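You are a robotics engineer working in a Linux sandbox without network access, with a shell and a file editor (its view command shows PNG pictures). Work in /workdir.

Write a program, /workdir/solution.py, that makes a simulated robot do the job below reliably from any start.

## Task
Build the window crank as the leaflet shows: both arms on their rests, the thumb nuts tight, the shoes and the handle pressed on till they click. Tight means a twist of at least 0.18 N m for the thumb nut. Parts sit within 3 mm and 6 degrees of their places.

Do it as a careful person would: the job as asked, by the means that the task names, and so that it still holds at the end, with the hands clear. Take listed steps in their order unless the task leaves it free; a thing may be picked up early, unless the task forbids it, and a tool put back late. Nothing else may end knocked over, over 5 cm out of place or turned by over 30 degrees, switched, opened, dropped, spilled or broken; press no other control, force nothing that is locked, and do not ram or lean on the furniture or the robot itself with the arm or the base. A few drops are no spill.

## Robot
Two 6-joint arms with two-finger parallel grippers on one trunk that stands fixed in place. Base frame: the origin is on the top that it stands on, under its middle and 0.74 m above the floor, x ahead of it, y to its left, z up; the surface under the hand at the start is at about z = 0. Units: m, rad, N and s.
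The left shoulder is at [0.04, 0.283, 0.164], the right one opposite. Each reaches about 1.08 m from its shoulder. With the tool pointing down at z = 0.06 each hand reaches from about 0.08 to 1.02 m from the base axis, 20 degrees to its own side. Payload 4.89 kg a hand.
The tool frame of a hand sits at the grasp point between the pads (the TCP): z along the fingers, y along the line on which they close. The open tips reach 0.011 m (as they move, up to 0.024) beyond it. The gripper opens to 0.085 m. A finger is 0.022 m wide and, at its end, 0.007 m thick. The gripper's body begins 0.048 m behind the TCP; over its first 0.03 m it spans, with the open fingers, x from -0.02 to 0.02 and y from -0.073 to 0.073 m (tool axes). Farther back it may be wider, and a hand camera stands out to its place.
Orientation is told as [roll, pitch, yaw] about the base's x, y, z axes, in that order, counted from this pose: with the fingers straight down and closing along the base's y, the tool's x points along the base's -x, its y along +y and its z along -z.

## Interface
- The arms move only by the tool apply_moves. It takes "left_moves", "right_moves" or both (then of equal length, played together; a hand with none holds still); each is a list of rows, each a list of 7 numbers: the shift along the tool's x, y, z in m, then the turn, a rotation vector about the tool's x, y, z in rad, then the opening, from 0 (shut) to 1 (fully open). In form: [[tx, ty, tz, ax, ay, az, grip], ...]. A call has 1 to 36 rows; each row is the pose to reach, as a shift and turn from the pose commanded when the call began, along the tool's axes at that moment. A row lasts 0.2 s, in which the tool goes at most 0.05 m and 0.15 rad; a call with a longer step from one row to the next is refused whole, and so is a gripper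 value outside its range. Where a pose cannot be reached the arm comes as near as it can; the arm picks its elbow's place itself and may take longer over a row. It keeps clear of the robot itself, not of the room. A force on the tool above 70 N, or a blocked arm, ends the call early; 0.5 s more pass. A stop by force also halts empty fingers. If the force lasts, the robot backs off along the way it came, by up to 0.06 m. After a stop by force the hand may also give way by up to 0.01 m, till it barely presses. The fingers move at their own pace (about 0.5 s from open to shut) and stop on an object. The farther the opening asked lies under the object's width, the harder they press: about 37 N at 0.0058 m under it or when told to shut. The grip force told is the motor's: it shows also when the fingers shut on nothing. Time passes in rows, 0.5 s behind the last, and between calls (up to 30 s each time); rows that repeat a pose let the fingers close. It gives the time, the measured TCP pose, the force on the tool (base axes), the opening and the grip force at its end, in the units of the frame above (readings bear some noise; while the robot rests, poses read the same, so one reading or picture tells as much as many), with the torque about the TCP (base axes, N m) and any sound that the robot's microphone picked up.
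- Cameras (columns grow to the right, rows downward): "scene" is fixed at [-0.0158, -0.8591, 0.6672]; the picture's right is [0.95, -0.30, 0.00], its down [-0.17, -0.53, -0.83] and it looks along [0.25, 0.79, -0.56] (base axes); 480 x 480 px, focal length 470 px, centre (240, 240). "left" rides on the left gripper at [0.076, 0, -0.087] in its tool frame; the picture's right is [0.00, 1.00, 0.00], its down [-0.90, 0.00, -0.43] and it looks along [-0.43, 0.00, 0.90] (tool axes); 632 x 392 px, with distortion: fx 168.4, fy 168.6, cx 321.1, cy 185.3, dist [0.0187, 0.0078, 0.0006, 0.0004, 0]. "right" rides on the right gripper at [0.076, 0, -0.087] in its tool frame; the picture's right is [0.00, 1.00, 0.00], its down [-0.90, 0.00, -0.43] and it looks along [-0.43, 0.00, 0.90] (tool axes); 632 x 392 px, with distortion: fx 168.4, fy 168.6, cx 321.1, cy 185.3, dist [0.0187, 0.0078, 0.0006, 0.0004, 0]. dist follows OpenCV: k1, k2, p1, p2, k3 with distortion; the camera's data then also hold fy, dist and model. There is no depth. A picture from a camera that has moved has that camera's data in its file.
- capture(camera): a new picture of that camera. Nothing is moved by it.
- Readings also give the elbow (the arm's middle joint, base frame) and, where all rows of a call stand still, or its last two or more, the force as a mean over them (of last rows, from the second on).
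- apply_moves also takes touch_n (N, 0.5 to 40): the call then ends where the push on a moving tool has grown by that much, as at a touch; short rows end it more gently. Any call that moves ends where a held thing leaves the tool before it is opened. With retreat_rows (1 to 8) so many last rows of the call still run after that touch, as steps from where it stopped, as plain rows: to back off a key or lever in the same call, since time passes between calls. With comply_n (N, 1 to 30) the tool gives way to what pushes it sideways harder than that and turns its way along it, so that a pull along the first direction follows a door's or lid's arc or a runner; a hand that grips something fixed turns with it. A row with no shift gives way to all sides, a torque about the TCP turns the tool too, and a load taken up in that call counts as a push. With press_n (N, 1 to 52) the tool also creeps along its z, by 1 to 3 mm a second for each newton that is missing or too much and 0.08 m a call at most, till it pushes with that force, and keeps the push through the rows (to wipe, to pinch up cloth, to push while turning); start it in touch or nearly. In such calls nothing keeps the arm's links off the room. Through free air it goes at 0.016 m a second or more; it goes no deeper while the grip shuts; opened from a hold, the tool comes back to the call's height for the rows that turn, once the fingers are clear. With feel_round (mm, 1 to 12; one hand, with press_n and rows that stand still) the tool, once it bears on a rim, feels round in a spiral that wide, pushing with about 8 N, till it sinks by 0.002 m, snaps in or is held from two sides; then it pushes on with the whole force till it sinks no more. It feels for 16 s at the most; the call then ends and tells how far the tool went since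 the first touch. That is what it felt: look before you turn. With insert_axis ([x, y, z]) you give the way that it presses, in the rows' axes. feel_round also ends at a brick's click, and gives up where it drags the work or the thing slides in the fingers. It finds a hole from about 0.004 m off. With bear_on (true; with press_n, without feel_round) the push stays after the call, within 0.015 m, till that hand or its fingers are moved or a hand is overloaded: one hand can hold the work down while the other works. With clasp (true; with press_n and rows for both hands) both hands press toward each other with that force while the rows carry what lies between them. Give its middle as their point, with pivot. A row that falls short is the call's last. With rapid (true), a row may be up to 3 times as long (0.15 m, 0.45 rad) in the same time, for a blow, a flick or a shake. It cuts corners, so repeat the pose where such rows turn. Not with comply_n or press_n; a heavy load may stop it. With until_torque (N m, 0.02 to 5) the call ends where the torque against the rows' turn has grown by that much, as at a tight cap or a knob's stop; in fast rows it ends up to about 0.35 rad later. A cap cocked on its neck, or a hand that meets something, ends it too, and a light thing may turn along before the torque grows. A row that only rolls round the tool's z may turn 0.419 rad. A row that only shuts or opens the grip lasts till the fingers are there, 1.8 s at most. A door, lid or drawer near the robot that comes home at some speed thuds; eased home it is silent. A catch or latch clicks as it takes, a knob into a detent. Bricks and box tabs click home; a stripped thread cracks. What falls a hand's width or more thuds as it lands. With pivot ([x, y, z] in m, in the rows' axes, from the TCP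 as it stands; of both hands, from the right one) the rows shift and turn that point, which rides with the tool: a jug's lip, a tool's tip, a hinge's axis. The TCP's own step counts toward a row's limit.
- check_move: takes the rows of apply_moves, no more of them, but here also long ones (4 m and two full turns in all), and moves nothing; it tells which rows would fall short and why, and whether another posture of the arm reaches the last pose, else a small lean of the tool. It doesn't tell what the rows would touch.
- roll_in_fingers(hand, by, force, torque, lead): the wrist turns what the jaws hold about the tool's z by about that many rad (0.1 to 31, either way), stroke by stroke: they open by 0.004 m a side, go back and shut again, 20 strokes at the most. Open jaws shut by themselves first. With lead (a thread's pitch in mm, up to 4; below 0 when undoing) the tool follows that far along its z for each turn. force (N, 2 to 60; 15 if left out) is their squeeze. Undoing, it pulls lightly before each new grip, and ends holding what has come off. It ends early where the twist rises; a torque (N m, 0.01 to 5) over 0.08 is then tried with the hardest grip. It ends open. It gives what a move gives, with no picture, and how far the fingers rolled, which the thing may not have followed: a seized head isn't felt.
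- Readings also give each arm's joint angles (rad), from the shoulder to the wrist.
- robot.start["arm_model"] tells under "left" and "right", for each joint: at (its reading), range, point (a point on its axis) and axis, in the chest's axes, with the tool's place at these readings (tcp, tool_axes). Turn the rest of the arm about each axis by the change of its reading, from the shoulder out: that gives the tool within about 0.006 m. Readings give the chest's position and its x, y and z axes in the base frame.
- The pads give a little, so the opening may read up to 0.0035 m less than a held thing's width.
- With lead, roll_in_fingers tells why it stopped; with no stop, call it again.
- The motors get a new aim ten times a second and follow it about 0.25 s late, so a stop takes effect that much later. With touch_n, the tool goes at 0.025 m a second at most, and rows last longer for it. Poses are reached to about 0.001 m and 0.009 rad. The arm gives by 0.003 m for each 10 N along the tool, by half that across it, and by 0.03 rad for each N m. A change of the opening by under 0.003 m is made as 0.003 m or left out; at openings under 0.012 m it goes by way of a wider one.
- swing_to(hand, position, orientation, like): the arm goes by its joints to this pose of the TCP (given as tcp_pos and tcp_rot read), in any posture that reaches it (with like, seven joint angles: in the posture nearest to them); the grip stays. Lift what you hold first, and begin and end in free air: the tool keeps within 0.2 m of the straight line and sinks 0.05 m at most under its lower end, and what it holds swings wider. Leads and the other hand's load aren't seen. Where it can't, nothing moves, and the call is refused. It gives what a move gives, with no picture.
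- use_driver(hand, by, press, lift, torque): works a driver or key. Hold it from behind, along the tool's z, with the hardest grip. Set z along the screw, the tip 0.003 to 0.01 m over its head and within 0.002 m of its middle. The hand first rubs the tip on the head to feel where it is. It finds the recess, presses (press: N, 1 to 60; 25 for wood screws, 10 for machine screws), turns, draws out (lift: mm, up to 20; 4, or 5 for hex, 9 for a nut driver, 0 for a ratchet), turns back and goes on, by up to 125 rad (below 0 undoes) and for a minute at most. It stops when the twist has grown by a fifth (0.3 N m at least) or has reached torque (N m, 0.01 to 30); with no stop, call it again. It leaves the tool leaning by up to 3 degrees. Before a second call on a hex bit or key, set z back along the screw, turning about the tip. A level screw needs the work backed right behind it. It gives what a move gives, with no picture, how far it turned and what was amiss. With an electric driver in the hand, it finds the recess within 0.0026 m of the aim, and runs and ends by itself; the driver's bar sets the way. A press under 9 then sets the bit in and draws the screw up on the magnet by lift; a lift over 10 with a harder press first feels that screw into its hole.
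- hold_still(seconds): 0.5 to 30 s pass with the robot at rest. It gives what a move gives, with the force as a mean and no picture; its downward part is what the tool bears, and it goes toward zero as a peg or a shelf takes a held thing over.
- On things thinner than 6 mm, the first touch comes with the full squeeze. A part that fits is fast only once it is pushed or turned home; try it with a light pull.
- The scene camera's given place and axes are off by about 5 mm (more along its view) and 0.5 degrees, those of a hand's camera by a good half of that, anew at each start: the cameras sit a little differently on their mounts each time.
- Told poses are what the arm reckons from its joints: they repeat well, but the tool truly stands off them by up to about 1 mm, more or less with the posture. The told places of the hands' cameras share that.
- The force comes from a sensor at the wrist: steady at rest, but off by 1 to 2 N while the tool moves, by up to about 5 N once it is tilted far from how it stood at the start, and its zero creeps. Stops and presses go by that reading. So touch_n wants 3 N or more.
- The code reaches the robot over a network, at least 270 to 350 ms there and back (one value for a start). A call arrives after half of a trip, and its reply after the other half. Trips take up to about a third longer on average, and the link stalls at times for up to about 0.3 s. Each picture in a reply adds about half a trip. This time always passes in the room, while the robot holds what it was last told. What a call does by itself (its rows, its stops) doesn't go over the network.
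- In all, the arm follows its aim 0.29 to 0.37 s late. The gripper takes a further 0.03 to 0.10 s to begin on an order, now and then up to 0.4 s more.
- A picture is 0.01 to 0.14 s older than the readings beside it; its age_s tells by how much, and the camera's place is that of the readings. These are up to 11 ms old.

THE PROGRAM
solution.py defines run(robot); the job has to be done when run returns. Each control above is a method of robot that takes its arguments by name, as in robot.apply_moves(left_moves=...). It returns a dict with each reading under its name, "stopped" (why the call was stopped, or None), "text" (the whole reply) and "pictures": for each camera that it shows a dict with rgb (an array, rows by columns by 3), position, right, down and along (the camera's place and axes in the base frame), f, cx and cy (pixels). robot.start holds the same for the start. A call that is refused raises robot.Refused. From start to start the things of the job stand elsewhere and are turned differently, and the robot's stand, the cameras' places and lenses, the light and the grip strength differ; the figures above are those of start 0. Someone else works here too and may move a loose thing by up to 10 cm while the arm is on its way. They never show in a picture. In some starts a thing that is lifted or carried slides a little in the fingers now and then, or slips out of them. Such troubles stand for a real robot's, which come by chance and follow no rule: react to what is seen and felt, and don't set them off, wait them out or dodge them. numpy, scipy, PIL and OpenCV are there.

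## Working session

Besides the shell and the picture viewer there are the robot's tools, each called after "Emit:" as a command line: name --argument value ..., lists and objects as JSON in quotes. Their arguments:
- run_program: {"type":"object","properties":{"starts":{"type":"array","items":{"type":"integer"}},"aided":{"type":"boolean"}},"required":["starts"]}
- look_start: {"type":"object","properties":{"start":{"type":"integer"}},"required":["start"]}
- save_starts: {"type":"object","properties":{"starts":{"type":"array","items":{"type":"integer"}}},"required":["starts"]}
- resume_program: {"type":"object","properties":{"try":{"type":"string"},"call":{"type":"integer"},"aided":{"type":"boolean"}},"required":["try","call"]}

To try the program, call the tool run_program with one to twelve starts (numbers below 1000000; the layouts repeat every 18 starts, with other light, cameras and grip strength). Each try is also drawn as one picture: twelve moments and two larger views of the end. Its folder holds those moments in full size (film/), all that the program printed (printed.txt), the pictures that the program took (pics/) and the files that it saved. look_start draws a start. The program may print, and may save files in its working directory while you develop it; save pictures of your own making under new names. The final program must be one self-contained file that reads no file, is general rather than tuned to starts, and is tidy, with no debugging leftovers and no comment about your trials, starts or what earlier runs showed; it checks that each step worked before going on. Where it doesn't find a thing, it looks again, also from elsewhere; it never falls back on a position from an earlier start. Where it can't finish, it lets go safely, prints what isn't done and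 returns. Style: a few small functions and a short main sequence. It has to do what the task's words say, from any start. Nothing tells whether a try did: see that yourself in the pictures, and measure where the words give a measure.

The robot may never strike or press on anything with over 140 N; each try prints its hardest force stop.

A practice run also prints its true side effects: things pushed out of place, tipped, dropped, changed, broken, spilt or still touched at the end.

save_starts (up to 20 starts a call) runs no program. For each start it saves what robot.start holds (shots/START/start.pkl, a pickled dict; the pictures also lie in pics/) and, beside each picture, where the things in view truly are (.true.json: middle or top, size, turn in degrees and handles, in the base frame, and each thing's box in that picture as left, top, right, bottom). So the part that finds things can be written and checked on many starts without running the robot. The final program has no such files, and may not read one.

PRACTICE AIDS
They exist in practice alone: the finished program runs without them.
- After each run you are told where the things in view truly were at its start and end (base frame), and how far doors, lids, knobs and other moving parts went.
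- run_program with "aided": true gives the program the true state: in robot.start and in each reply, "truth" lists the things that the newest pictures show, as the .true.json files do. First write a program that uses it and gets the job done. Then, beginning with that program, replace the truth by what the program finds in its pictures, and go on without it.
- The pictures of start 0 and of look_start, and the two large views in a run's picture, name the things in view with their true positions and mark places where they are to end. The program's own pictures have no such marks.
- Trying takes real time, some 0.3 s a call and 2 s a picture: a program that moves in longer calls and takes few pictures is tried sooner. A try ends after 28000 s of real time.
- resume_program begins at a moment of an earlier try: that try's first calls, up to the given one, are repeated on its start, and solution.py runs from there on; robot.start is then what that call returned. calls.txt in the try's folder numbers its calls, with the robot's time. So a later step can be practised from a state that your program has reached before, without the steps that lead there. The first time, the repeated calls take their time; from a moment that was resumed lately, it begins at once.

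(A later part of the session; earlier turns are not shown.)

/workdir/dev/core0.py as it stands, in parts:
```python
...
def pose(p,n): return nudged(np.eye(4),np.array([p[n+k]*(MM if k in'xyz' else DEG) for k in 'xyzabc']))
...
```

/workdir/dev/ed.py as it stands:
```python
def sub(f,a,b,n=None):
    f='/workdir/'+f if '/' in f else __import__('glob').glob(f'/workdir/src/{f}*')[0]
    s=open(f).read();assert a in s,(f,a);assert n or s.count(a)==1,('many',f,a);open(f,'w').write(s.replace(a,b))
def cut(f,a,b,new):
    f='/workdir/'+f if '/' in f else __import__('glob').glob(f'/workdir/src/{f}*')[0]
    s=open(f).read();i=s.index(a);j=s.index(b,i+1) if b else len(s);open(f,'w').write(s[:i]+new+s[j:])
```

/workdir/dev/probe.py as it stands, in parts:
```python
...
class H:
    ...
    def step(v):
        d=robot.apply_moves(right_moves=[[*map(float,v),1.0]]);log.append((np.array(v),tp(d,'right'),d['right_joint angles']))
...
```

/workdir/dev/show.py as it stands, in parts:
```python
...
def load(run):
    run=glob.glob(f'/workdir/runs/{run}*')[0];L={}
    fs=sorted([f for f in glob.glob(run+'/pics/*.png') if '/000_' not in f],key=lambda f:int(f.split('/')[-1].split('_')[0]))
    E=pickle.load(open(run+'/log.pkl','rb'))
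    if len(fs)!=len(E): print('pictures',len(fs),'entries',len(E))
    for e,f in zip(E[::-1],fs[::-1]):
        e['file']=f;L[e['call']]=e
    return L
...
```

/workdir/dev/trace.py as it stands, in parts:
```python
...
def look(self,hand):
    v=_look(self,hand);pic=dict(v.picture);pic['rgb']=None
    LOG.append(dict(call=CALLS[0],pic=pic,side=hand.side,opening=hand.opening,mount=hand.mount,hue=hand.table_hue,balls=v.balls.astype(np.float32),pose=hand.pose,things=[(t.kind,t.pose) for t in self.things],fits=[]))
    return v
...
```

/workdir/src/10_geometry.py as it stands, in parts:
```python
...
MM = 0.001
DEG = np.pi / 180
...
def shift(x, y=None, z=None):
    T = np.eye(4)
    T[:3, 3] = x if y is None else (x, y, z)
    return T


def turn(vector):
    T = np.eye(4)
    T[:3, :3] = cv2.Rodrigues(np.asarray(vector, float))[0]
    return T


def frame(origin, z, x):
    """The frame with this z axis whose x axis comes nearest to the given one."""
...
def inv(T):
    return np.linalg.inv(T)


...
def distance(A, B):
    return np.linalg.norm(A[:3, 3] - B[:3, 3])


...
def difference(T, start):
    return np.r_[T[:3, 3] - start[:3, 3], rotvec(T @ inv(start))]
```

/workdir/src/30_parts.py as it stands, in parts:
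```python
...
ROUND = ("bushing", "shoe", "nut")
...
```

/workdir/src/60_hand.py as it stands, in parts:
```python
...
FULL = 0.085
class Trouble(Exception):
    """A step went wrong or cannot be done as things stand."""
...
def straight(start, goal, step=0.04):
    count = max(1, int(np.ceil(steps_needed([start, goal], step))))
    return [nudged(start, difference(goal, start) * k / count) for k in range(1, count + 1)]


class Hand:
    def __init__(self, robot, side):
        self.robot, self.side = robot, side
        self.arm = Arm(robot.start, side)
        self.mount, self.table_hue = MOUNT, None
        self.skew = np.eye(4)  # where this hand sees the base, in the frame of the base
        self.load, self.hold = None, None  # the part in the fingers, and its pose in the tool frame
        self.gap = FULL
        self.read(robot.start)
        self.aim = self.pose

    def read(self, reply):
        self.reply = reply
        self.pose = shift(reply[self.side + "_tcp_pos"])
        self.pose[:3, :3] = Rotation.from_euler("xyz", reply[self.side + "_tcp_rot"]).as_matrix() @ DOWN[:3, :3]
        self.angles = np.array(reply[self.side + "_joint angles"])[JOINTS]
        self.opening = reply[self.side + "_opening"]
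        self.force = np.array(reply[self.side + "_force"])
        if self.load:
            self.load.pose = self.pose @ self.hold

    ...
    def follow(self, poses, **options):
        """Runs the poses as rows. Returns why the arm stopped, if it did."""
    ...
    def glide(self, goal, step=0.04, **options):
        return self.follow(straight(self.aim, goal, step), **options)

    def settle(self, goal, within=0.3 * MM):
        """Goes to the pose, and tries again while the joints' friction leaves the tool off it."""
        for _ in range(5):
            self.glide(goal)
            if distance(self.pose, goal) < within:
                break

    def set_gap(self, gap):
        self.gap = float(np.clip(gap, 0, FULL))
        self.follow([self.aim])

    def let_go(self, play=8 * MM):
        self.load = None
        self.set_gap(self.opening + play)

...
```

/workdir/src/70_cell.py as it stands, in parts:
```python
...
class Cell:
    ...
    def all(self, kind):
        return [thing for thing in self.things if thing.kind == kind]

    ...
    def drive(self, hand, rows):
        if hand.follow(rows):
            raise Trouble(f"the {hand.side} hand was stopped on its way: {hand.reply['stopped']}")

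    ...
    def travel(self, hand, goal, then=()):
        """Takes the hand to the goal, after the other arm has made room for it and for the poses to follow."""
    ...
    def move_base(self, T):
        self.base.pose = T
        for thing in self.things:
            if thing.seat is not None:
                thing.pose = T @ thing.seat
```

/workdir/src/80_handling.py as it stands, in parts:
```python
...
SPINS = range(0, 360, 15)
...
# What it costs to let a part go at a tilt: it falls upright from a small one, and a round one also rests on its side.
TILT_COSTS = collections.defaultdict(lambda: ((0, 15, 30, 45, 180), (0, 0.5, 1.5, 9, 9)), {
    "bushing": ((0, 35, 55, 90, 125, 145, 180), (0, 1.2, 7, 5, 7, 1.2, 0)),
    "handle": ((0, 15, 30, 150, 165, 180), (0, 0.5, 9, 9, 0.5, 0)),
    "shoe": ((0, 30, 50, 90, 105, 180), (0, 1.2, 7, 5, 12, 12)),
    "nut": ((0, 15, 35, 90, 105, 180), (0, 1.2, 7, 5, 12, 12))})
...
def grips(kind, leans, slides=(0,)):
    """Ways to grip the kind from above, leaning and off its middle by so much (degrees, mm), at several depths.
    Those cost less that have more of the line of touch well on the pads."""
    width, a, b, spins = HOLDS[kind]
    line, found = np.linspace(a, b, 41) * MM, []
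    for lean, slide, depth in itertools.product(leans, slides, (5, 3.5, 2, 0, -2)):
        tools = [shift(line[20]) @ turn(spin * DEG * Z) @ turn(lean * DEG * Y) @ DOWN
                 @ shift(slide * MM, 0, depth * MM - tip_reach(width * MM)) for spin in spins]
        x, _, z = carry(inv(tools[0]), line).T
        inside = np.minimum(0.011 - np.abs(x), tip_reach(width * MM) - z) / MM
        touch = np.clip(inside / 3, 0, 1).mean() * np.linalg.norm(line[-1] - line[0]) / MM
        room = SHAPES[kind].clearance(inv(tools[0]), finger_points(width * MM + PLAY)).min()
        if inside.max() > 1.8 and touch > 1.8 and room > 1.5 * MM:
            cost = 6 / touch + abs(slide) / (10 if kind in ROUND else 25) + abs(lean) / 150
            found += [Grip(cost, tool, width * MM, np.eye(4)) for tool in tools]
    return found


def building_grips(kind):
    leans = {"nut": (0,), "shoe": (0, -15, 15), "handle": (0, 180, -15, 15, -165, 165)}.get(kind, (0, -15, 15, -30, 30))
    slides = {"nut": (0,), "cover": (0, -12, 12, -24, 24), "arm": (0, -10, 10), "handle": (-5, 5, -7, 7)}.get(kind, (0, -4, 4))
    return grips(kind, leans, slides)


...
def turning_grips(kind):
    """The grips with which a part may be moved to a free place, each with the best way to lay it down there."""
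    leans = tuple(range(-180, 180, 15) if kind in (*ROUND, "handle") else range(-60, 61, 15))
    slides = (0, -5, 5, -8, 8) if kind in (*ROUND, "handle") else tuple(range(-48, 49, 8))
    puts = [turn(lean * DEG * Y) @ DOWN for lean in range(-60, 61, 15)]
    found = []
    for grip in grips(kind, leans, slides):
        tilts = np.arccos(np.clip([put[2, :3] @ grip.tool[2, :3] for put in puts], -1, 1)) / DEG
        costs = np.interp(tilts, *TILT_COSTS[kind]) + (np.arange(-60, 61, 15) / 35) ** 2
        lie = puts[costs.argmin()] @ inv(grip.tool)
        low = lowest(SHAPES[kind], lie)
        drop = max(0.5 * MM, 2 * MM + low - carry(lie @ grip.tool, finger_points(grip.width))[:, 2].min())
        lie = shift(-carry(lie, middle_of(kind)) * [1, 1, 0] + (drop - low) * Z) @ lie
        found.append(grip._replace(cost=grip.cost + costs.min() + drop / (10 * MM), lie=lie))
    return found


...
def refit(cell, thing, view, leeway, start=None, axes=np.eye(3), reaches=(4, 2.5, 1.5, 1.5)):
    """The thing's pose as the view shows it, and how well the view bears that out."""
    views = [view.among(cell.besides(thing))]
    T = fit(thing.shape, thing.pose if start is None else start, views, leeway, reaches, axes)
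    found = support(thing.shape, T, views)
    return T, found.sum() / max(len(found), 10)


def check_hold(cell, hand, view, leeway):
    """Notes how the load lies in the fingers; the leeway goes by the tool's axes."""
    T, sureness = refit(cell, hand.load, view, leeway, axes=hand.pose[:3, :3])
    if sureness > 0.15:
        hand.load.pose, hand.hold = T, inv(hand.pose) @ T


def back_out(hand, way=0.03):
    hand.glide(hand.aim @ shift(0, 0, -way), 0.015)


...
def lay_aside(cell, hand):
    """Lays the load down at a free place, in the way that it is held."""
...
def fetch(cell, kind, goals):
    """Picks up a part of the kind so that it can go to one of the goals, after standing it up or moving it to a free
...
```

```bash
cd /workdir && python3 - <<'E'
exec(open('dev/ed.py').read())
sub('80','''"handle": (-5, 5, -7, 7)}''','''"handle": (-7, 7)}''')
sub('80','''slides = (0, -5, 5, -8, 8) if''','''slides = (0, -4, 4, -7, 7, -9, 9) if''')
sub('80','and room > 1.5 * MM:','and room > 3 * MM:')
sub('60','''        self.gap = FULL
        self.read(robot.start)''','''        self.gap, self.heard = FULL, ""
        self.read(robot.start)''')
sub('60','''        self.reply = reply
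''','''        self.reply = reply
        self.heard += str(reply.get("heard", ""))
''')
sub('60','''            if distance(self.pose, goal) < within:
                break''','''            if distance(self.pose, goal) < 0.3 * MM and np.linalg.norm(difference(self.pose, goal)[3:]) < 0.25 * DEG:
                break''')
sub('60','def settle(self, goal, within=0.3 * MM):','def settle(self, goal):')
sub('60','''    def set_gap(self, gap):''','''    def press(self, force, way=None, rows=2, **options):
        """Pushes along the tool, or in the given direction."""
        if way is not None:
            options["insert_axis"] = [float(c) for c in way @ self.aim[:3, :3]]
        self.follow([self.aim] * rows, press_n=force, **options)

    def set_gap(self, gap):''')
E
cat > src/90_job.py <<'E'
# ---------------------------------------------------------------- building

STUDS = (-31.5 * MM, 31.5 * MM)
PIN = shift(0.1265, 0, 0.0113)  # a shoe's seat on its arm


def check_base(cell, view):
    skew = view.hand.skew
    T, sureness = refit(cell, cell.base, view, (1.5, 1.5, 0.3, 0.03, 0.03, 0.3), cell.base.pose @ skew)
    if sureness < 0.2:
        raise Trouble("the base is no longer where it was")
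    cell.move_base(T @ inv(skew))


def check_seat(cell, part, view, leeway):
    """Notes how a built-in part really sits. Returns how well the view bears that out."""
    base = cell.base.pose @ view.hand.skew
    T, sureness = refit(cell, part, view, leeway, base @ part.seat, axes=base[:3, :3])
    part.seat = inv(base) @ T
    cell.move_base(cell.base.pose)
    return sureness


def way_in(cell, kind):
    """The direction in which a part goes on."""
    return cell.base.pose[:3, 1] if kind == "handle" else -Z


def tool_for(cell, hand, seat, back=0.0):
    """The tool pose that holds the load so far short of its seat."""
    return shift(-back * way_in(cell, hand.load.kind)) @ cell.base.pose @ hand.skew @ seat @ inv(hand.hold)


def short_of(cell, hand, seat):
    """How far the load still is from its seat."""
    return (tool_for(cell, hand, seat) - hand.pose)[:3, 3] @ way_in(cell, hand.load.kind)


def bring(cell, kind, seats, hover, drop=0.0):
    """Fetches a part, holds it so far short of one of its seats, and looks at it and the base from there."""
    hand, _, goal = fetch(cell, kind, [(0, cell.base.pose @ shift(drop * Z) @ seat) for seat in seats])
    seat = shift(-drop * Z) @ inv(cell.base.pose) @ goal
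    cell.travel(hand, tool_for(cell, hand, seat, hover), [tool_for(cell, hand, seat, drop)])
    view = cell.look(hand)
    check_base(cell, view)
    check_hold(cell, hand, view, (0.1, 0.3, 2, 0.2, 0.2, 0.2) if kind in ROUND else (0.7, 0.5, 1.5, 1, 3, 1))
    hand.heard = ""
    return hand, seat, view


def enter(cell, hand, seat, entry, depth):
    """Starts the load on its stud, pin or shaft, and feels for the hole if it stands on the rim."""
    hand.settle(tool_for(cell, hand, seat, entry + 0.003))
    hand.glide(tool_for(cell, hand, seat, entry - depth), 1 * MM, touch_n=5)
    if short_of(cell, hand, seat) > entry - 0.002:
        hand.press(8, way_in(cell, hand.load.kind), feel_round=4)
    if short_of(cell, hand, seat) > entry - 0.002:
        raise Trouble(f"the {hand.load.kind} does not go on")


def leave(cell, hand, seat):
    part = hand.load
    hand.let_go()
    part.seat = seat
    cell.move_base(cell.base.pose)
    back_out(hand, 0.045)
    return part


def confirm(cell, hand, part, leeway):
    view = cell.look(hand)
    check_base(cell, view)
    check_seat(cell, part, view, leeway)


def spun(seat):
    return [seat @ turn(spin * DEG * Z) for spin in SPINS]


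def set_in(cell, kind, seats, entry, drop=0.0):
    hand, seat, _ = bring(cell, kind, seats, max(entry + 0.008, 0.043), drop)
    enter(cell, hand, seat, entry, 0.005)
    hand.glide(shift((drop - 0.001 - short_of(cell, hand, seat)) * Z) @ hand.aim, 2 * MM, touch_n=8)
    print(f"   short {short_of(cell, hand, seat) / MM:.1f}")
    if short_of(cell, hand, seat) > drop + 0.0035:
        raise Trouble(f"the {kind} does not go down to its seat")
    confirm(cell, hand, leave(cell, hand, seat), (0.5, 0.5, 2, 1, 1, 1.5))


def screw_nut(cell, x):
    hand, seat, _ = bring(cell, "nut", spun(shift(x, 0, 0.1115)), 0.021)
    enter(cell, hand, seat, 0.0126, 0.006)
    for _ in range(6):
        hand.read(hand.robot.roll_in_fingers(hand=hand.side, by=31, force=20, torque=0.27, lead=1.5))
        hand.aim = hand.pose
        if "torque asked for" in hand.reply["text"]:
            break
    print(f"   short {short_of(cell, hand, seat) / MM:.1f}")
    confirm(cell, hand, leave(cell, hand, seat), (0.3, 0.3, 3, 0.5, 0.5, 0.5))


def press_on(cell, hand, seat, entry):
    """Slides the load on and pushes harder and harder until it clicks."""
    enter(cell, hand, seat, entry, entry - 0.002)
    start = hand.aim
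    for depth in np.arange(1, 15, 1.5):
        hand.follow([shift(depth * MM * way_in(cell, hand.load.kind)) @ start] * 3)
        push = -hand.force @ way_in(cell, hand.load.kind)
        print(f"   {short_of(cell, hand, seat) / MM:.1f}:{push:.0f}", end="")
        if "snap" in hand.heard or push > 35:
            break
    print()
    if "snap" not in hand.heard:
        raise Trouble(f"the {hand.load.kind} did not click")
    hand.glide(hand.pose)


def fit_shoe(cell, x):
    arm = min(cell.all("arm"), key=lambda arm: abs(arm.seat[0, 3] - x))
    hand, seat, view = bring(cell, "shoe", spun(arm.seat @ PIN), 0.025)
    check_seat(cell, arm, view, (0.4, 0.4, 0.3, 0.05, 0.05, 1.5))
    seat[:3, 3] = (arm.seat @ PIN)[:3, 3]
    press_on(cell, hand, seat, 0.011)
    confirm(cell, hand, leave(cell, hand, seat), (0.5, 1, 2, 0.5, 0.5, 0.5))


def fit_handle(cell):
    worm, hanging = cell.all("worm")[0], frame([0, -0.052, 0.08], X, -Z)
    hand, seat, view = bring(cell, "handle", [hanging @ turn(roll * DEG * Y) for roll in (-60, 60, -75, 75)], 0.024)
    check_seat(cell, worm, view, (0.7, 1, 0.3, 0.3, 0.1, 1))
    axis = worm.seat @ shift(0, 0, -0.08)
    press_on(cell, hand, axis @ seat, 0.014)
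    confirm(cell, hand, leave(cell, hand, axis @ hanging), (1, 2, 1, 1, 8, 1))


STEPS = [
    ("the worm", lambda cell: set_in(cell, "worm", [shift(0, 0, 0.08)], 0.016)),
    *(("a bushing", lambda cell, x=x: set_in(cell, "bushing", spun(shift(x, 0, 0.0715)), 0.0472, 0.012)) for x in STUDS),
    *(("an arm", lambda cell, x=x: set_in(cell, "arm", [shift(x, 0, 0.0777) @ turn(np.pi * (x < 0) * Z)], 0.035)) for x in STUDS),
    ("the cover", lambda cell: set_in(cell, "cover", [shift(0, 0, 0.082) @ turn(a * Z) for a in (0, np.pi)], 0.0307)),
    *(("a nut", lambda cell, x=x: screw_nut(cell, x)) for x in STUDS),
    *(("a shoe", lambda cell, x=x: fit_shoe(cell, x)) for x in STUDS),
    ("the handle", fit_handle),
]


def free_hands(cell):
    """Backs both hands away from the work, and lays down what they still hold."""
    for hand in cell.hands:
        with contextlib.suppress(Trouble):
            if hand.load and distance(hand.pose, cell.base.pose) < 0.25:
                cell.drive(hand, straight(hand.aim, shift(-0.045 * way_in(cell, hand.load.kind)) @ hand.aim, 0.01))
            if hand.load:
                lay_aside(cell, hand)
            elif hand.pose[2, 3] < 0.14:
                cell.drive(hand, straight(hand.aim, shift(0.04 * Z) @ hand.aim, 0.02))


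def attempt(cell, step, tries=6):
    for left in reversed(range(tries)):
        try:
            return step(cell)
        except Trouble as trouble:
            print(f"Trouble: {trouble}")
            free_hands(cell)
            if not left:
                raise
E
./py dev/th.py | tail -n 18; ./py dev/tplan.py 0 3 7 8 10 12 13 16; ./mk
```

```text
0 [ 0.17 -0.34  0.02] up1.0 L0.9 0/30 0s
1 [ 0.22 -0.28  0.02] up1.0 R0.9 0/30 0s
2 [ 0.22 -0.34  0.02] up1.0 L0.9 0/30 0s
3 [ 0.22 -0.18  0.02] up1.0 R0.9 0/30 0s
4 [ 0.22 -0.29  0.02] up1.0 L0.9 0/30 0s
5 [ 0.22 -0.29  0.02] up1.0 R0.9 0/30 0s
6 [ 0.22 -0.29  0.02] up-1.0 L2.1 0/30 0s
7 [ 0.22 -0.39  0.02] up1.0 L0.9 0/30 0s
8 [ 0.21 -0.29  0.02] up1.0 L0.9 0/30 0s
9 [ 0.17 -0.29  0.02] up1.0 L0.9 0/30 0s
10 [ 0.22 -0.39  0.02] up1.0 L0.9 0/30 0s
11 [ 0.21 -0.39  0.02] up-1.0 L2.0 15/33 0s
12 [ 0.22 -0.28  0.02] up1.0 R0.9 0/30 0s
13 [ 0.15 -0.64  0.02] up1.0 R1.0 15/15 0s
14 [ 0.22 -0.28  0.02] up1.0 R0.9 0/30 0s
15 [ 0.17 -0.39  0.02] up1.0 L1.1 15/33 0s
16 [ 0.2  -0.34  0.02] up1.0 L0.9 0/30 0s
17 [ 0.2  -0.28  0.02] up1.0 L0.9 0/30 0s
0 wR0.3 b[r90:30/30:30]R0.8 b[l33:18/15:0]L0.8 aL0.3 aL0.3 c[r17:17/0:0]R0.3 nR0.7 n[l0:15/15:0]R0.7 s[r0:0/0:0]R0.7 sR0.9
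3 wR0.3 b[r0:0/0:0]L0.8 bL0.8 aL0.3 aL0.3 cL0.3 nR0.7 nR0.7 s[r94:19/45:30]R0.7 sL0.9
7 wR0.3 bR0.8 bR0.8 aL0.3 aL0.3 cR0.3 n[l90:15/60:15]L0.7 nR0.7 s[l0:0/0:0]L0.7 s[l180:45/45:90][r90:15/45:30]R0.7
8 wR0.3 bR0.8 b[r85:20/45:150]R0.8 aL0.3 aL0.3 cR0.3 nR0.7 nR0.7 s[r86:11/45:30]R0.7 s[r0:0/0:0]L0.7
10 wR0.3 b[l38:23/15:0]L0.8 b[l86:41/15:30]L0.8 aL0.3 aL0.3 cL0.3 nR0.7 n[r0:15/15:0]R0.7 sL0.7 sR0.8
12 wR0.3 bR0.6 bR0.8 aL0.3 aL0.3 cL0.5 n[r90:0/0:90][r90:0/0:90][r90:0/0:90][r90:0/0:90](10s) nR0.7 sL0.7 sR0.7
13 wR0.3 bR0.8 bL0.8 aR0.3 aL0.3 c[r4:4/0:0]R0.3 nR0.7 n[r0:0/0:0]R0.7 sR1.1 s[r88:13/45:30]R0.7
16 wR0.3 bR0.8 b[r35:11/15:30]L0.8 aL0.3 aL0.3 c[r18:32/15:15]R0.3 nL0.7 nR0.7 s[l0:0/0:0]R0.7 s[r0:0/0:0]L0.7
RESUME=None
STOP=99
```

```bash
cd /workdir && python3 - <<'E'
exec(open('dev/ed.py').read())
sub('80','(0, 1.2, 7, 5, 7, 1.2, 0)','(0, 1.2, 11, 8, 11, 1.2, 0)')
sub('80','(0, 1.2, 7, 5, 12, 12)','(0, 1.2, 11, 8, 16, 16)',2)
sub('80','(0, 0.5, 1.5, 9, 9)','(0, 0.5, 1.5, 11, 11)')
E
./py dev/tplan.py 0 3 6 7 8 10 12 13 14 16; ./mk
```

```text
0 wR0.3 b[r90:30/30:30]R0.8 b[l33:18/15:0]L0.8 aL0.3 aL0.3 c[r17:17/0:0]R0.3 nR0.7 n[l0:15/15:0]R0.7 s[r0:0/0:0]R0.7 sR0.9
3 wR0.3 b[r0:0/0:0]L0.8 bL0.8 aL0.3 aL0.3 cL0.3 nR0.7 nR0.7 s[r94:19/45:30]R0.7 sL0.9
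6 wR0.3 bR0.8 bR0.8 aL0.3 aL0.3 cL0.3 n[r0:0/0:0]R0.7 n[l11:11/0:0]R0.7 s[r115:5/30:90][l90:30/30:30]L0.7 sR0.9
7 wR0.3 bR0.8 bR0.8 aL0.3 aL0.3 cR0.3 n[l90:15/60:15]L0.7 nR0.7 s[l0:0/0:0]L0.7 s[l180:45/45:90][r90:15/45:30]R0.7
8 wR0.3 bR0.8 b[r85:20/45:150]R0.8 aL0.3 aL0.3 cR0.3 nR0.7 nR0.7 s[r86:11/45:30]R0.7 s[r0:0/0:0]L0.7
10 wR0.3 b[l38:23/15:0]L0.8 b[l86:41/15:30]L0.8 aL0.3 aL0.3 cL0.3 nR0.7 n[r0:15/15:0]R0.7 sL0.7 sR0.8
12 wR0.3 bR0.6 bR0.8 aL0.3 aL0.3 cL0.5 n[r90:0/0:90][r90:33/45:15]R0.7(5s) nR0.7 sL0.7 sR0.7
13 wR0.3 bR0.8 bL0.8 aR0.3 aL0.3 c[r4:4/0:0]R0.3 nR0.7 n[r0:0/0:0]R0.7 sR1.1 s[r88:13/45:30]R0.7
14 wR0.3 bL0.8 b[r29:17/15:30]L0.8 aL0.3 aL0.5 c[r8:8/0:0]R0.3 nL0.7 n[r51:23/30:0]R0.7 s[l87:27/30:30]L0.7 s[r0:0/0:0]L0.7
16 wR0.3 bR0.8 b[r35:11/15:30]L0.8 aL0.3 aL0.3 c[r18:32/15:15]R0.3 nL0.7 nR0.7 s[l0:0/0:0]R0.7 s[r0:0/0:0]L0.7
RESUME=None
STOP=99
```

Emit:
run_program --starts '[36,43]'

```text
start 36: the program ran to its end; ended at 1244 s after 495 calls; force stops 0; side effects: none; picture: runs/021_start36/film.png
truly, at the start (base frame, m): crank operator base middle [0.333, -0.049, 0.056], turned -90.0 degrees; bushing middle [0.281, 0.162, 0.011], turned 177.0 degrees; gear arm middle [0.308, 0.315, 0.028], turned 177.0 degrees; bushing middle [0.318, 0.367, 0.011], turned -97.0 degrees; gear arm middle [0.303, 0.225, 0.028], turned 177.0 degrees; worm shaft middle [0.355, -0.285, 0.025], turned -90.0 degrees; gear cover middle [0.365, -0.437, 0.015], turned 161.0 degrees; thumb nut middle [0.265, -0.441, 0.009], turned 176.0 degrees; thumb nut middle [0.442, -0.339, 0.009], turned -85.0 degrees; crank handle middle [0.169, -0.335, 0.019], turned -21.0 degrees; leaflet middle [0.535, 0.03, 0.133], turned -89.0 degrees; worm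 parts board middle [0.28, -0.335, 0.013], turned -90.0 degrees; gear parts board middle [0.262, 0.272, 0.011], turned -93.0 degrees
truly, at the end (base frame, m): 
 #401 picked o21.1
 #410 inspect bushing True [220.6 101.1   5.4] tilt0 2s
  plan bushing 2s None
  plan bushing 1s right cost0.8 lean0/0 goal[220.  101.1   6.5] tilt0
  #414 refit bushing d[0.6 1.1 0.2] r[ 0. -0.  0.] s0.74
  #418 refit bushing held d[-0.1 -0.6  0. ] r[-0.2  0.1  0. ] s0.58
  #419 picked o21.1
Trouble: the bushing could not be stood up
 #429 inspect bushing True [219.  100.2   6.3] tilt180 2s
  plan bushing 1s None
  plan bushing 0s left cost0.7 lean0/0 goal[220.  101.1   7. ] tilt0
  #433 refit bushing d[-0.3 -0.6 -0.2] r[-0. -0. -0.] s0.61
  #437 refit bushing held d[ 0.1 -0.3  0. ] r[0.1 0.  0. ] s0.34
  #438 picked o21.8
 #447 inspect bushing True [220.7 101.    5.5] tilt0 2s
  plan bushing 1s None
  plan bushing 0s left cost0.8 lean0/0 goal[220.  101.1   6.5] tilt0
  #450 refit bushing d[-0.7 -0.3  0.1] r[-0. -0.  0.] s0.64
  #454 refit bushing held d[-0.7 -0.6  0. ] r[ 0.   0.1 -0. ] s0.39
  #455 picked o21.8
 #464 inspect bushing True [219.8 101.    5.8] tilt0 2s
  plan bushing 2s None
  plan bushing 1s right cost0.8 lean0/0 goal[220.  101.1   6.5] tilt0
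  #468 refit bushing d[0.4 0.8 0.1] r[-0. -0.  0.] s0.71
  #472 refit bushing held d[-0.4  0.1  0. ] r[ 0.1 -0.1 -0. ] s0.42
  #473 picked o21.1
 #482 inspect bushing True [220.  100.3   6.3] tilt0 2s
  plan bushing 2s None
  plan bushing 1s right cost0.7 lean0/0 goal[220.  101.1   7. ] tilt0
  #485 refit bushing d[ 0.2  0.5 -0.2] r[ 0.  0. -0.] s0.71
  #489 refit bushing held d[-0.   0.3  0. ] r[-0.1 -0.3 -0. ] s0.54
  #490 picked o21.1
Trouble: the bushing could not be stood up
ttempt
    return step(cell)
  File "solution.py", line 1489, in <lambda>
    *(("a bushing", lambda cell, x=x: set_in(cell, "bushing", spun(shift(x, 0, 0.0715)), 0.0472, 0.012)) for x in STUDS),
                                      ~~~~~~^^^^^^^^^^^^^^^^^^^^^^^^^^^^^^^^^^^^^^^^^^^^^^^^^^^^^^^^^^^
  File "solution.py", line 1432, in set_in
    hand, seat, _ = bring(cell, kind, seats, max(entry + 0.008, 0.043), drop)
                    ~~~~~^^^^^^^^^^^^^^^^^^^^^^^^^^^^^^^^^^^^^^^^^^^^^^^^^^^^
  File "solution.py", line 1392, in bring
    hand, _, goal = fetch(cell, kind, [(0, cell.base.pose @ shift(drop * Z) @ seat) for seat in seats])
                    ~~~~~^^^^^^^^^^^^^^^^^^^^^^^^^^^^^^^^^^^^^^^^^^^^^^^^^^^^^^^^^^^^^^^^^^^^^^^^^^^^^^
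  File "solution.py", line 1349, in fetch
    raise Trouble(f"the {kind} could not be stood up")
<run_path>.Trouble: the bushing could not be stood up

cpu 148 calls 495

start 43: the program ran to its end; ended at 609 s after 257 calls; force stops 0; side effects: none; picture: runs/021_start43/film.png
truly, at the start (base frame, m): crank operator base middle [0.351, -0.076, 0.056], turned -85.0 degrees; bushing middle [0.267, 0.157, 0.015], turned -8.0 degrees; gear arm middle [0.373, 0.27, 0.028], turned -180.0 degrees; bushing middle [0.182, 0.329, 0.006], turned -93.0 degrees; gear arm middle [0.373, 0.18, 0.028], turned -180.0 degrees; worm shaft middle [0.405, -0.335, 0.025], turned -90.0 degrees; gear cover middle [0.305, -0.385, 0.018], turned -90.0 degrees; slide shoe middle [0.222, 0.23, 0.016], turned 46.0 degrees; thumb nut middle [0.491, -0.347, 0.009], turned -131.0 degrees; slide shoe middle [0.16, 0.195, 0.007], turned 146.0 degrees; thumb nut middle [0.207, -0.274, 0.013], turned 9.0 degrees; crank handle middle [0.219, -0.385, 0.019], turned -20.0 degrees; leaflet middle [0.588, -0.062, 0.133], turned -90.0 degrees; gear parts board middle [0.33, 0.225, 0.011], turned -90.0 degrees; worm parts board middle [0.33, -0.385, 0.013], turned -90.0 degrees; faucet body middle [0.4, 0.59, 0.071], turned -90.0 degrees
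truly, at the end (base frame, m): crank operator base middle [0.351, -0.076, 0.056], turned -85.0 degrees; bushing middle [0.349, -0.045, 0.072], turned 28.0 degrees; gear arm middle [0.417, 0.022, 0.002], turned 112.0 degrees; bushing middle [0.353, -0.107, 0.072], turned 165.0 degrees; gear arm middle [0.337, -0.041, 0.09], turned 83.0 degrees; worm shaft middle [0.337, -0.078, 0.08], turned -85.0 degrees; gear cover middle [0.305, -0.385, 0.018], turned -90.0 degrees; slide shoe middle [0.222, 0.23, 0.016], turned 46.0 degrees; thumb nut middle [0.491, -0.347, 0.009], turned -131.0 degrees; slide shoe middle [0.16, 0.195, 0.007], turned 146.0 degrees; thumb nut middle [0.207, -0.274, 0.013], turned 9.0 degrees; crank handle middle [0.219, -0.385, 0.019], turned -21.0 degrees; leaflet middle [0.588, -0.062, 0.133], turned -90.0 degrees; gear parts board middle [0.33, 0.225, 0.011], turned -90.0 degrees; worm parts board middle [0.33, -0.385, 0.013], turned -90.0 degrees
axis': [-0.036991558411180805, 0.001998629823752457, 0.9993135794559882]} p[345.4  16.4 105.9] f[0.2 0.7 1.2] o17.1 the left tool went since the first touch: [0.0016, 0.0036, -0.0289] | stopped in row 2 (left hand): it sank and bears again, or is held from two sides
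  #188 apply l {'touch_n': 8} p[345.4  16.5 105.5] f[1.  0.6 0.9] o17.1 stopped in row 4 (left hand): touch
   short 5.9
Trouble: the arm does not go down to its seat
 #202 inspect arm False [431.2 -20.8  21. ] tilt0 4s
 #204 notice 1s sho[160 196] sho[222 232] cov[ 304 -384] han[ 220 -386] nut[ 488 -346] nut[ 206 -272] arm[416  30]
 #211 inspect arm True [437.9 -29.8   1.1] tilt4 4s
  plan arm 0s None
Trouble: the arm lies where no hand can take it
 #218 inspect arm False [437.8 -30.1   1.6] tilt6 3s
 #220 notice 1s sho[160 196] sho[222 232] cov[ 304 -384] han[ 220 -386] nut[ 488 -346] nut[ 206 -272] arm[414  24]
 #226 inspect arm True [437.8 -30.1   1. ] tilt4 5s
  plan arm 0s None
Trouble: the arm lies where no hand can take it
 #233 inspect arm False [437.8 -30.3   1.6] tilt5 3s
 #235 notice 1s sho[160 196] sho[222 232] cov[ 304 -384] han[ 220 -386] nut[ 488 -346] nut[ 206 -272] arm[414  24]
 #241 inspect arm True [437.7 -30.2   0.8] tilt4 5s
  plan arm 0s None
Trouble: the arm lies where no hand can take it
 #248 inspect arm False [437.9 -30.1   1.4] tilt5 3s
 #250 notice 1s sho[160 196] sho[222 232] cov[ 304 -384] han[ 220 -386] nut[ 488 -346] nut[ 206 -272] arm[414  24]
 #256 inspect arm True [437.9 -30.1   1.2] tilt4 5s
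  plan arm 0s None
Trouble: the arm lies where no hand can take it
ile "solution.py", line 1490, in <lambda>
    *(("an arm", lambda cell, x=x: set_in(cell, "arm", [shift(x, 0, 0.0777) @ turn(np.pi * (x < 0) * Z)], 0.035)) for x in STUDS),
                                   ~~~~~~^^^^^^^^^^^^^^^^^^^^^^^^^^^^^^^^^^^^^^^^^^^^^^^^^^^^^^^^^^^^^^^^^^^^^^^
  File "solution.py", line 1432, in set_in
    hand, seat, _ = bring(cell, kind, seats, max(entry + 0.008, 0.043), drop)
                    ~~~~~^^^^^^^^^^^^^^^^^^^^^^^^^^^^^^^^^^^^^^^^^^^^^^^^^^^^
  File "solution.py", line 1392, in bring
    hand, _, goal = fetch(cell, kind, [(0, cell.base.pose @ shift(drop * Z) @ seat) for seat in seats])
                    ~~~~~^^^^^^^^^^^^^^^^^^^^^^^^^^^^^^^^^^^^^^^^^^^^^^^^^^^^^^^^^^^^^^^^^^^^^^^^^^^^^^
  File "solution.py", line 1345, in fetch
    raise Trouble(f"the {kind} lies where no hand can take it")
<run_path>.Trouble: the arm lies where no hand can take it

cpu 86 calls 257
```

```bash
cd /workdir; head -42 runs/021_start36/printed.txt | cut -c1-200; echo; grep -n "== step 1" -A75 runs/021_start43/printed.txt | cut -c1-220 | head -90
```

```text
 cal left skew[-0.  0.  0.] base[333.2 -49.    0.2] yaw-90.5
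 cal right skew[-0.9  0.1  0.2] base[333.2 -49.    0.2] yaw-90.5
 #41 notice 7s arm[308 316] arm[304 226] bus[318 368] bus[282 162] sho[120 188] sho[128 294]
 #47 notice 5s arm[308 316] arm[304 226] bus[318 368] bus[282 162] sho[120 188] sho[128 294] cov[ 364 -438] wor[ 356 -286] han[ 170 -336] nut[ 264 -440] nut[ 440 -340]
== step 0 at call 47
the worm
 #51 inspect worm True [ 370.2 -285.5   25.1] tilt0 2s
  plan worm 0s right cost0.5 lean0/0 goal[333.2 -49.1  80.2] tilt0
  #56 refit worm d[-0.3  0.4 -0. ] r[-0.   0.  -2.1] s0.42
  #60 refit worm held d[ 0.5 -0.7  0. ] r[-0.   0.1  0.1] s0.28
  #61 picked o9.7
  #63 refit base d[ 0.1 -0.  -0.1] r[-0. -0. -0.] s0.51
  #63 refit worm held d[ 0.1 -0.   3.3] r[0.  5.6 0.1] s0.26
   short -1.2
  #73 refit base d[-0.   0.1  0.1] r[-0.  -0.   0.1] s0.50
  #73 refit worm held d[-0.5  0.1 -0.1] r[-0.9  0.  -2.1] s0.43
== step 1 at call 73
a bushing
 #81 inspect bushing True [280.8 162.4  11.4] tilt89 4s
  plan bushing 0s right cost2.8 lean29/30 goal[220.  101.1  11.8] tilt30
  #84 refit bushing d[0.  0.1 0.1] r[ 0.  -0.   0.7] s0.84
  #88 refit bushing held d[ 0.4  0.4 -0. ] r[-0.  -0.1  1. ] s0.40
  #89 picked o21.1
 #98 inspect bushing True [220.   99.4   6.2] tilt0 2s
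  plan bushing 2s None
  plan bushing 1s left cost0.7 lean0/0 goal[220.  101.1   7. ] tilt0
  #102 refit bushing d[-0.8 -1.1 -0.1] r[-0. -0. -0.] s0.69
  #106 refit bushing held d[-0.2 -0.7  0. ] r[-0.1  0.  -0. ] s0.27
  #107 picked o21.8
 #116 inspect bushing True [220.3 101.2   5.5] tilt0 2s
  plan bushing 2s None
  plan bushing 0s left cost0.8 lean0/0 goal[220.  101.1   6.5] tilt0
  #119 refit bushing d[-0.3 -0.1  0.1] r[-0. -0. -0.] s0.68
  #123 refit bushing held d[-0.6 -0.8  0. ] r[ 0.1 -0.2 -0. ] s0.36
  #124 picked o21.8
 #133 inspect bushing True [219.6 101.8   5.6] tilt180 2s
  plan bushing 2s None
  plan bushing 0s right cost0.8 lean0/0 goal[220.  101.1   6.5] tilt0
  #137 refit bushing d[-0.1  1.2  0.1] r[ 0. -0.  0.] s0.69
  #141 refit bushing held d[-0.6 -0.3  0. ] r[-0.1 -0.1  0. ] s0.56
  #142 picked o21.1
Trouble: the bushing could not be stood up

17:== step 1 at call 67
18-a bushing
19- #73 inspect bushing True [266.6 157.3  15.1] tilt0 2s
20-  plan bushing 1s right cost0.8 lean0/0 goal[220.   75.1   6.5] tilt0
21-  #76 refit bushing d[-0.2  0.1  0.2] r[0. 0. 0.] s0.65
22-  #80 refit bushing held d[-0.4  0.6  0. ] r[-0.2 -0.1  0. ] s0.46
23-  #81 picked o21.6
24- #90 inspect bushing True [219.8  75.    6.4] tilt0 2s
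25-  plan bushing 0s left cost0.6 lean0/0 goal[348.8 -43.8  83.8] tilt0
26-  #94 refit bushing d[-0.   0.9 -0.1] r[-0. -0. -0.] s0.68
27-  #98 refit bushing held d[-0.3  0.5  0. ] r[-0.  0. -0.] s0.31
28-  #99 picked o21.9
29-  #101 refit base d[-0.1 -0.3 -0. ] r[-0. -0. -0.] s0.50
30-  #101 refit bushing held d[-0.1  0.1 -0.5] r[-0.  0. -0.] s0.36
31-   short 11.1
32-  #111 refit base d[ 0.1 -0.  -0.1] r[-0. -0.  0.] s0.51
33-  #111 refit bushing held d[-0.1  0.4 -0.7] r[ 0.7 -0.1 -0. ] s0.74
34-== step 2 at call 111
35-a bushing
36- #117 inspect bushing True [181.9 328.9   6.3] tilt180 2s
37-  plan bushing 0s right cost0.9 lean0/0 goal[ 353.5 -106.9   83.4] tilt0
38-  #121 refit bushing d[-0.2 -0.2  0. ] r[ 0. -0.  0.] s0.63
39-  #125 refit bushing held d[-0.2  0.  -0. ] r[-0.1 -0.1  0. ] s0.42
40-  #126 picked o21.9
41-  #128 refit base d[0.4 0.5 0.1] r[ 0.  -0.  -0.1] s0.47
42-  #128 refit bushing held d[-0.   0.1  0.9] r[-0.  0. -0.] s0.42
43-   short 11.0
44-  #138 refit base d[ 0.1 -0.3  0. ] r[ 0.  -0.   0.1] s0.47
45-  #138 refit bushing held d[-0.3 -0.5  0.3] r[ 0.1  0.5 -0. ] s0.71
46-== step 3 at call 138
47-an arm
48- #143 inspect arm True [429.5 180.4  20.9] tilt0 2s
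49-  plan arm 0s left cost0.3 lean0/0 goal[349.2 -43.8  78. ] tilt0
50-  #147 refit arm d[ 0.7  0.1 -0.2] r[ 0.  -0.  -0.3] s0.78
51-  #151 refit arm held d[-0.1  0.7 -0. ] r[ 0.  -0.3 -0. ] s0.79
52-  #152 picked o17.1
53-  #154 refit base d[-1.  -0.4 -0.4] r[-0. -0. -0.] s0.70
54-  #154 refit arm held d[ 0.5 -1.  -2. ] r[-0.3 -2.4  0.3] s0.71
55-  #160 apply l {'touch_n': 5} p[344.3  12.7 136.6] f[ 0.5  0.4 -0.8] o17.1 stopped in row 6 (left hand): touch
56-  #161 apply l {'press_n': 8, 'feel_round': 4, 'insert_axis': [-0.03998933418663415, -0.0019983988810554146, 0.9991981082614305]} p[344.5  13.3 123.7] f[ 1.5  0.5 -0.6] o17.1 the left tool went since the first touch: 
57-  #162 apply l {'touch_n': 8} p[344.5  12.8 122.2] f[ 0.9  0.  -2. ] o17.1 stopped in row 4 (left hand): touch
58-   short 22.4
59-Trouble: the arm does not go down to its seat
60-  #165 apply l {} p[336.5 -33.3 258.4] f[ 0.6  0.3 -0.1] o85.2 heard: thud
61- #166 inspect arm False [326.3 -89.9 238.5] tilt2 1s
62- #170 inspect arm True [430.  270.8  20.5] tilt0 2s
63-  plan arm 0s left cost0.3 lean0/0 goal[348.2 -44.2  77.6] tilt0
64-  #173 refit arm d[ 0.1 -0.4 -0.1] r[-0.  0.  0.] s0.82
65-  #177 refit arm held d[ 0.1 -0.1 -0. ] r[-0.  -0.1  0.1] s0.80
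66-  #178 picked o17.1
67-  #180 refit base d[-0.4 -0.1 -0.3] r[-0.  -0.  -0.1] s0.68
68-  #180 refit arm held d[ 0.  -0.9 -1.2] r[-0.3 -1.9  0.2] s0.73
69-  #186 apply l {'touch_n': 5} p[343.3  12.7 136.5] f[ 0.2 -0.3 -1.5] o17.1 stopped in row 5 (left hand): touch
70-  #187 apply l {'press_n': 8, 'feel_round': 4, 'insert_axis': [-0.036991558411180805, 0.001998629823752457, 0.9993135794559882]} p[345.4  16.4 105.9] f[0.2 0.7 1.2] o17.1 the left tool went since the first touch: [0.0
71-  #188 apply l {'touch_n': 8} p[345.4  16.5 105.5] f[1.  0.6 0.9] o17.1 stopped in row 4 (left hand): touch
72-   short 5.9
73-Trouble: the arm does not go down to its seat
74- #202 inspect arm False [431.2 -20.8  21. ] tilt0 4s
75- #204 notice 1s sho[160 196] sho[222 232] cov[ 304 -384] han[ 220 -386] nut[ 488 -346] nut[ 206 -272] arm[416  30]
76- #211 inspect arm True [437.9 -29.8   1.1] tilt4 4s
77-  plan arm 0s None
78-Trouble: the arm lies where no hand can take it
79- #218 inspect arm False [437.8 -30.1   1.6] tilt6 3s
80- #220 notice 1s sho[160 196] sho[222 232] cov[ 304 -384] han[ 220 -386] nut[ 488 -346] nut[ 206 -272] arm[414  24]
81- #226 inspect arm True [437.8 -30.1   1. ] tilt4 5s
82-  plan arm 0s None
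83-Trouble: the arm lies where no hand can take it
84- #233 inspect arm False [437.8 -30.3   1.6] tilt5 3s
85- #235 notice 1s sho[160 196] sho[222 232] cov[ 304 -384] han[ 220 -386] nut[ 488 -346] nut[ 206 -272] arm[414  24]
86- #241 inspect arm True [437.7 -30.2   0.8] tilt4 5s
87-  plan arm 0s None
88-Trouble: the arm lies where no hand can take it
89- #248 inspect arm False [437.9 -30.1   1.4] tilt5 3s
90- #250 notice 1s sho[160 196] sho[222 232] cov[ 304 -384] han[ 220 -386] nut[ 488 -346] nut[ 206 -272] arm[414  24]
91- #256 inspect arm True [437.9 -30.1   1.2] tilt4 5s
92-  plan arm 0s None
```

```bash
cd /workdir && mv runs/021_start43 runs/021b_start43 && ./py dev/show.py 021b 151:420:t 154:420:t 154:420:t:n 177:420:t 180:420:t 180:420:t:n; mv runs/021b_start43 runs/021_start43; sed -i "s#glob.glob(f'/workdir/runs/{run}\*')\[0\]#glob.glob(f'/workdir/runs/{run}*' if '_' not in run else '/workdir/runs/'+run.replace('_','_start'))[0]#" dev/show.py; grep -n glob dev/show.py | head -2
```

```text
4:    run=glob.glob(f'/workdir/runs/{run}*' if '_' not in run else '/workdir/runs/'+run.replace('_','_start'))[0];L={}
5:    fs=sorted([f for f in glob.glob(run+'/pics/*.png') if '/000_' not in f],key=lambda f:int(f.split('/')[-1].split('_')[0]))
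```

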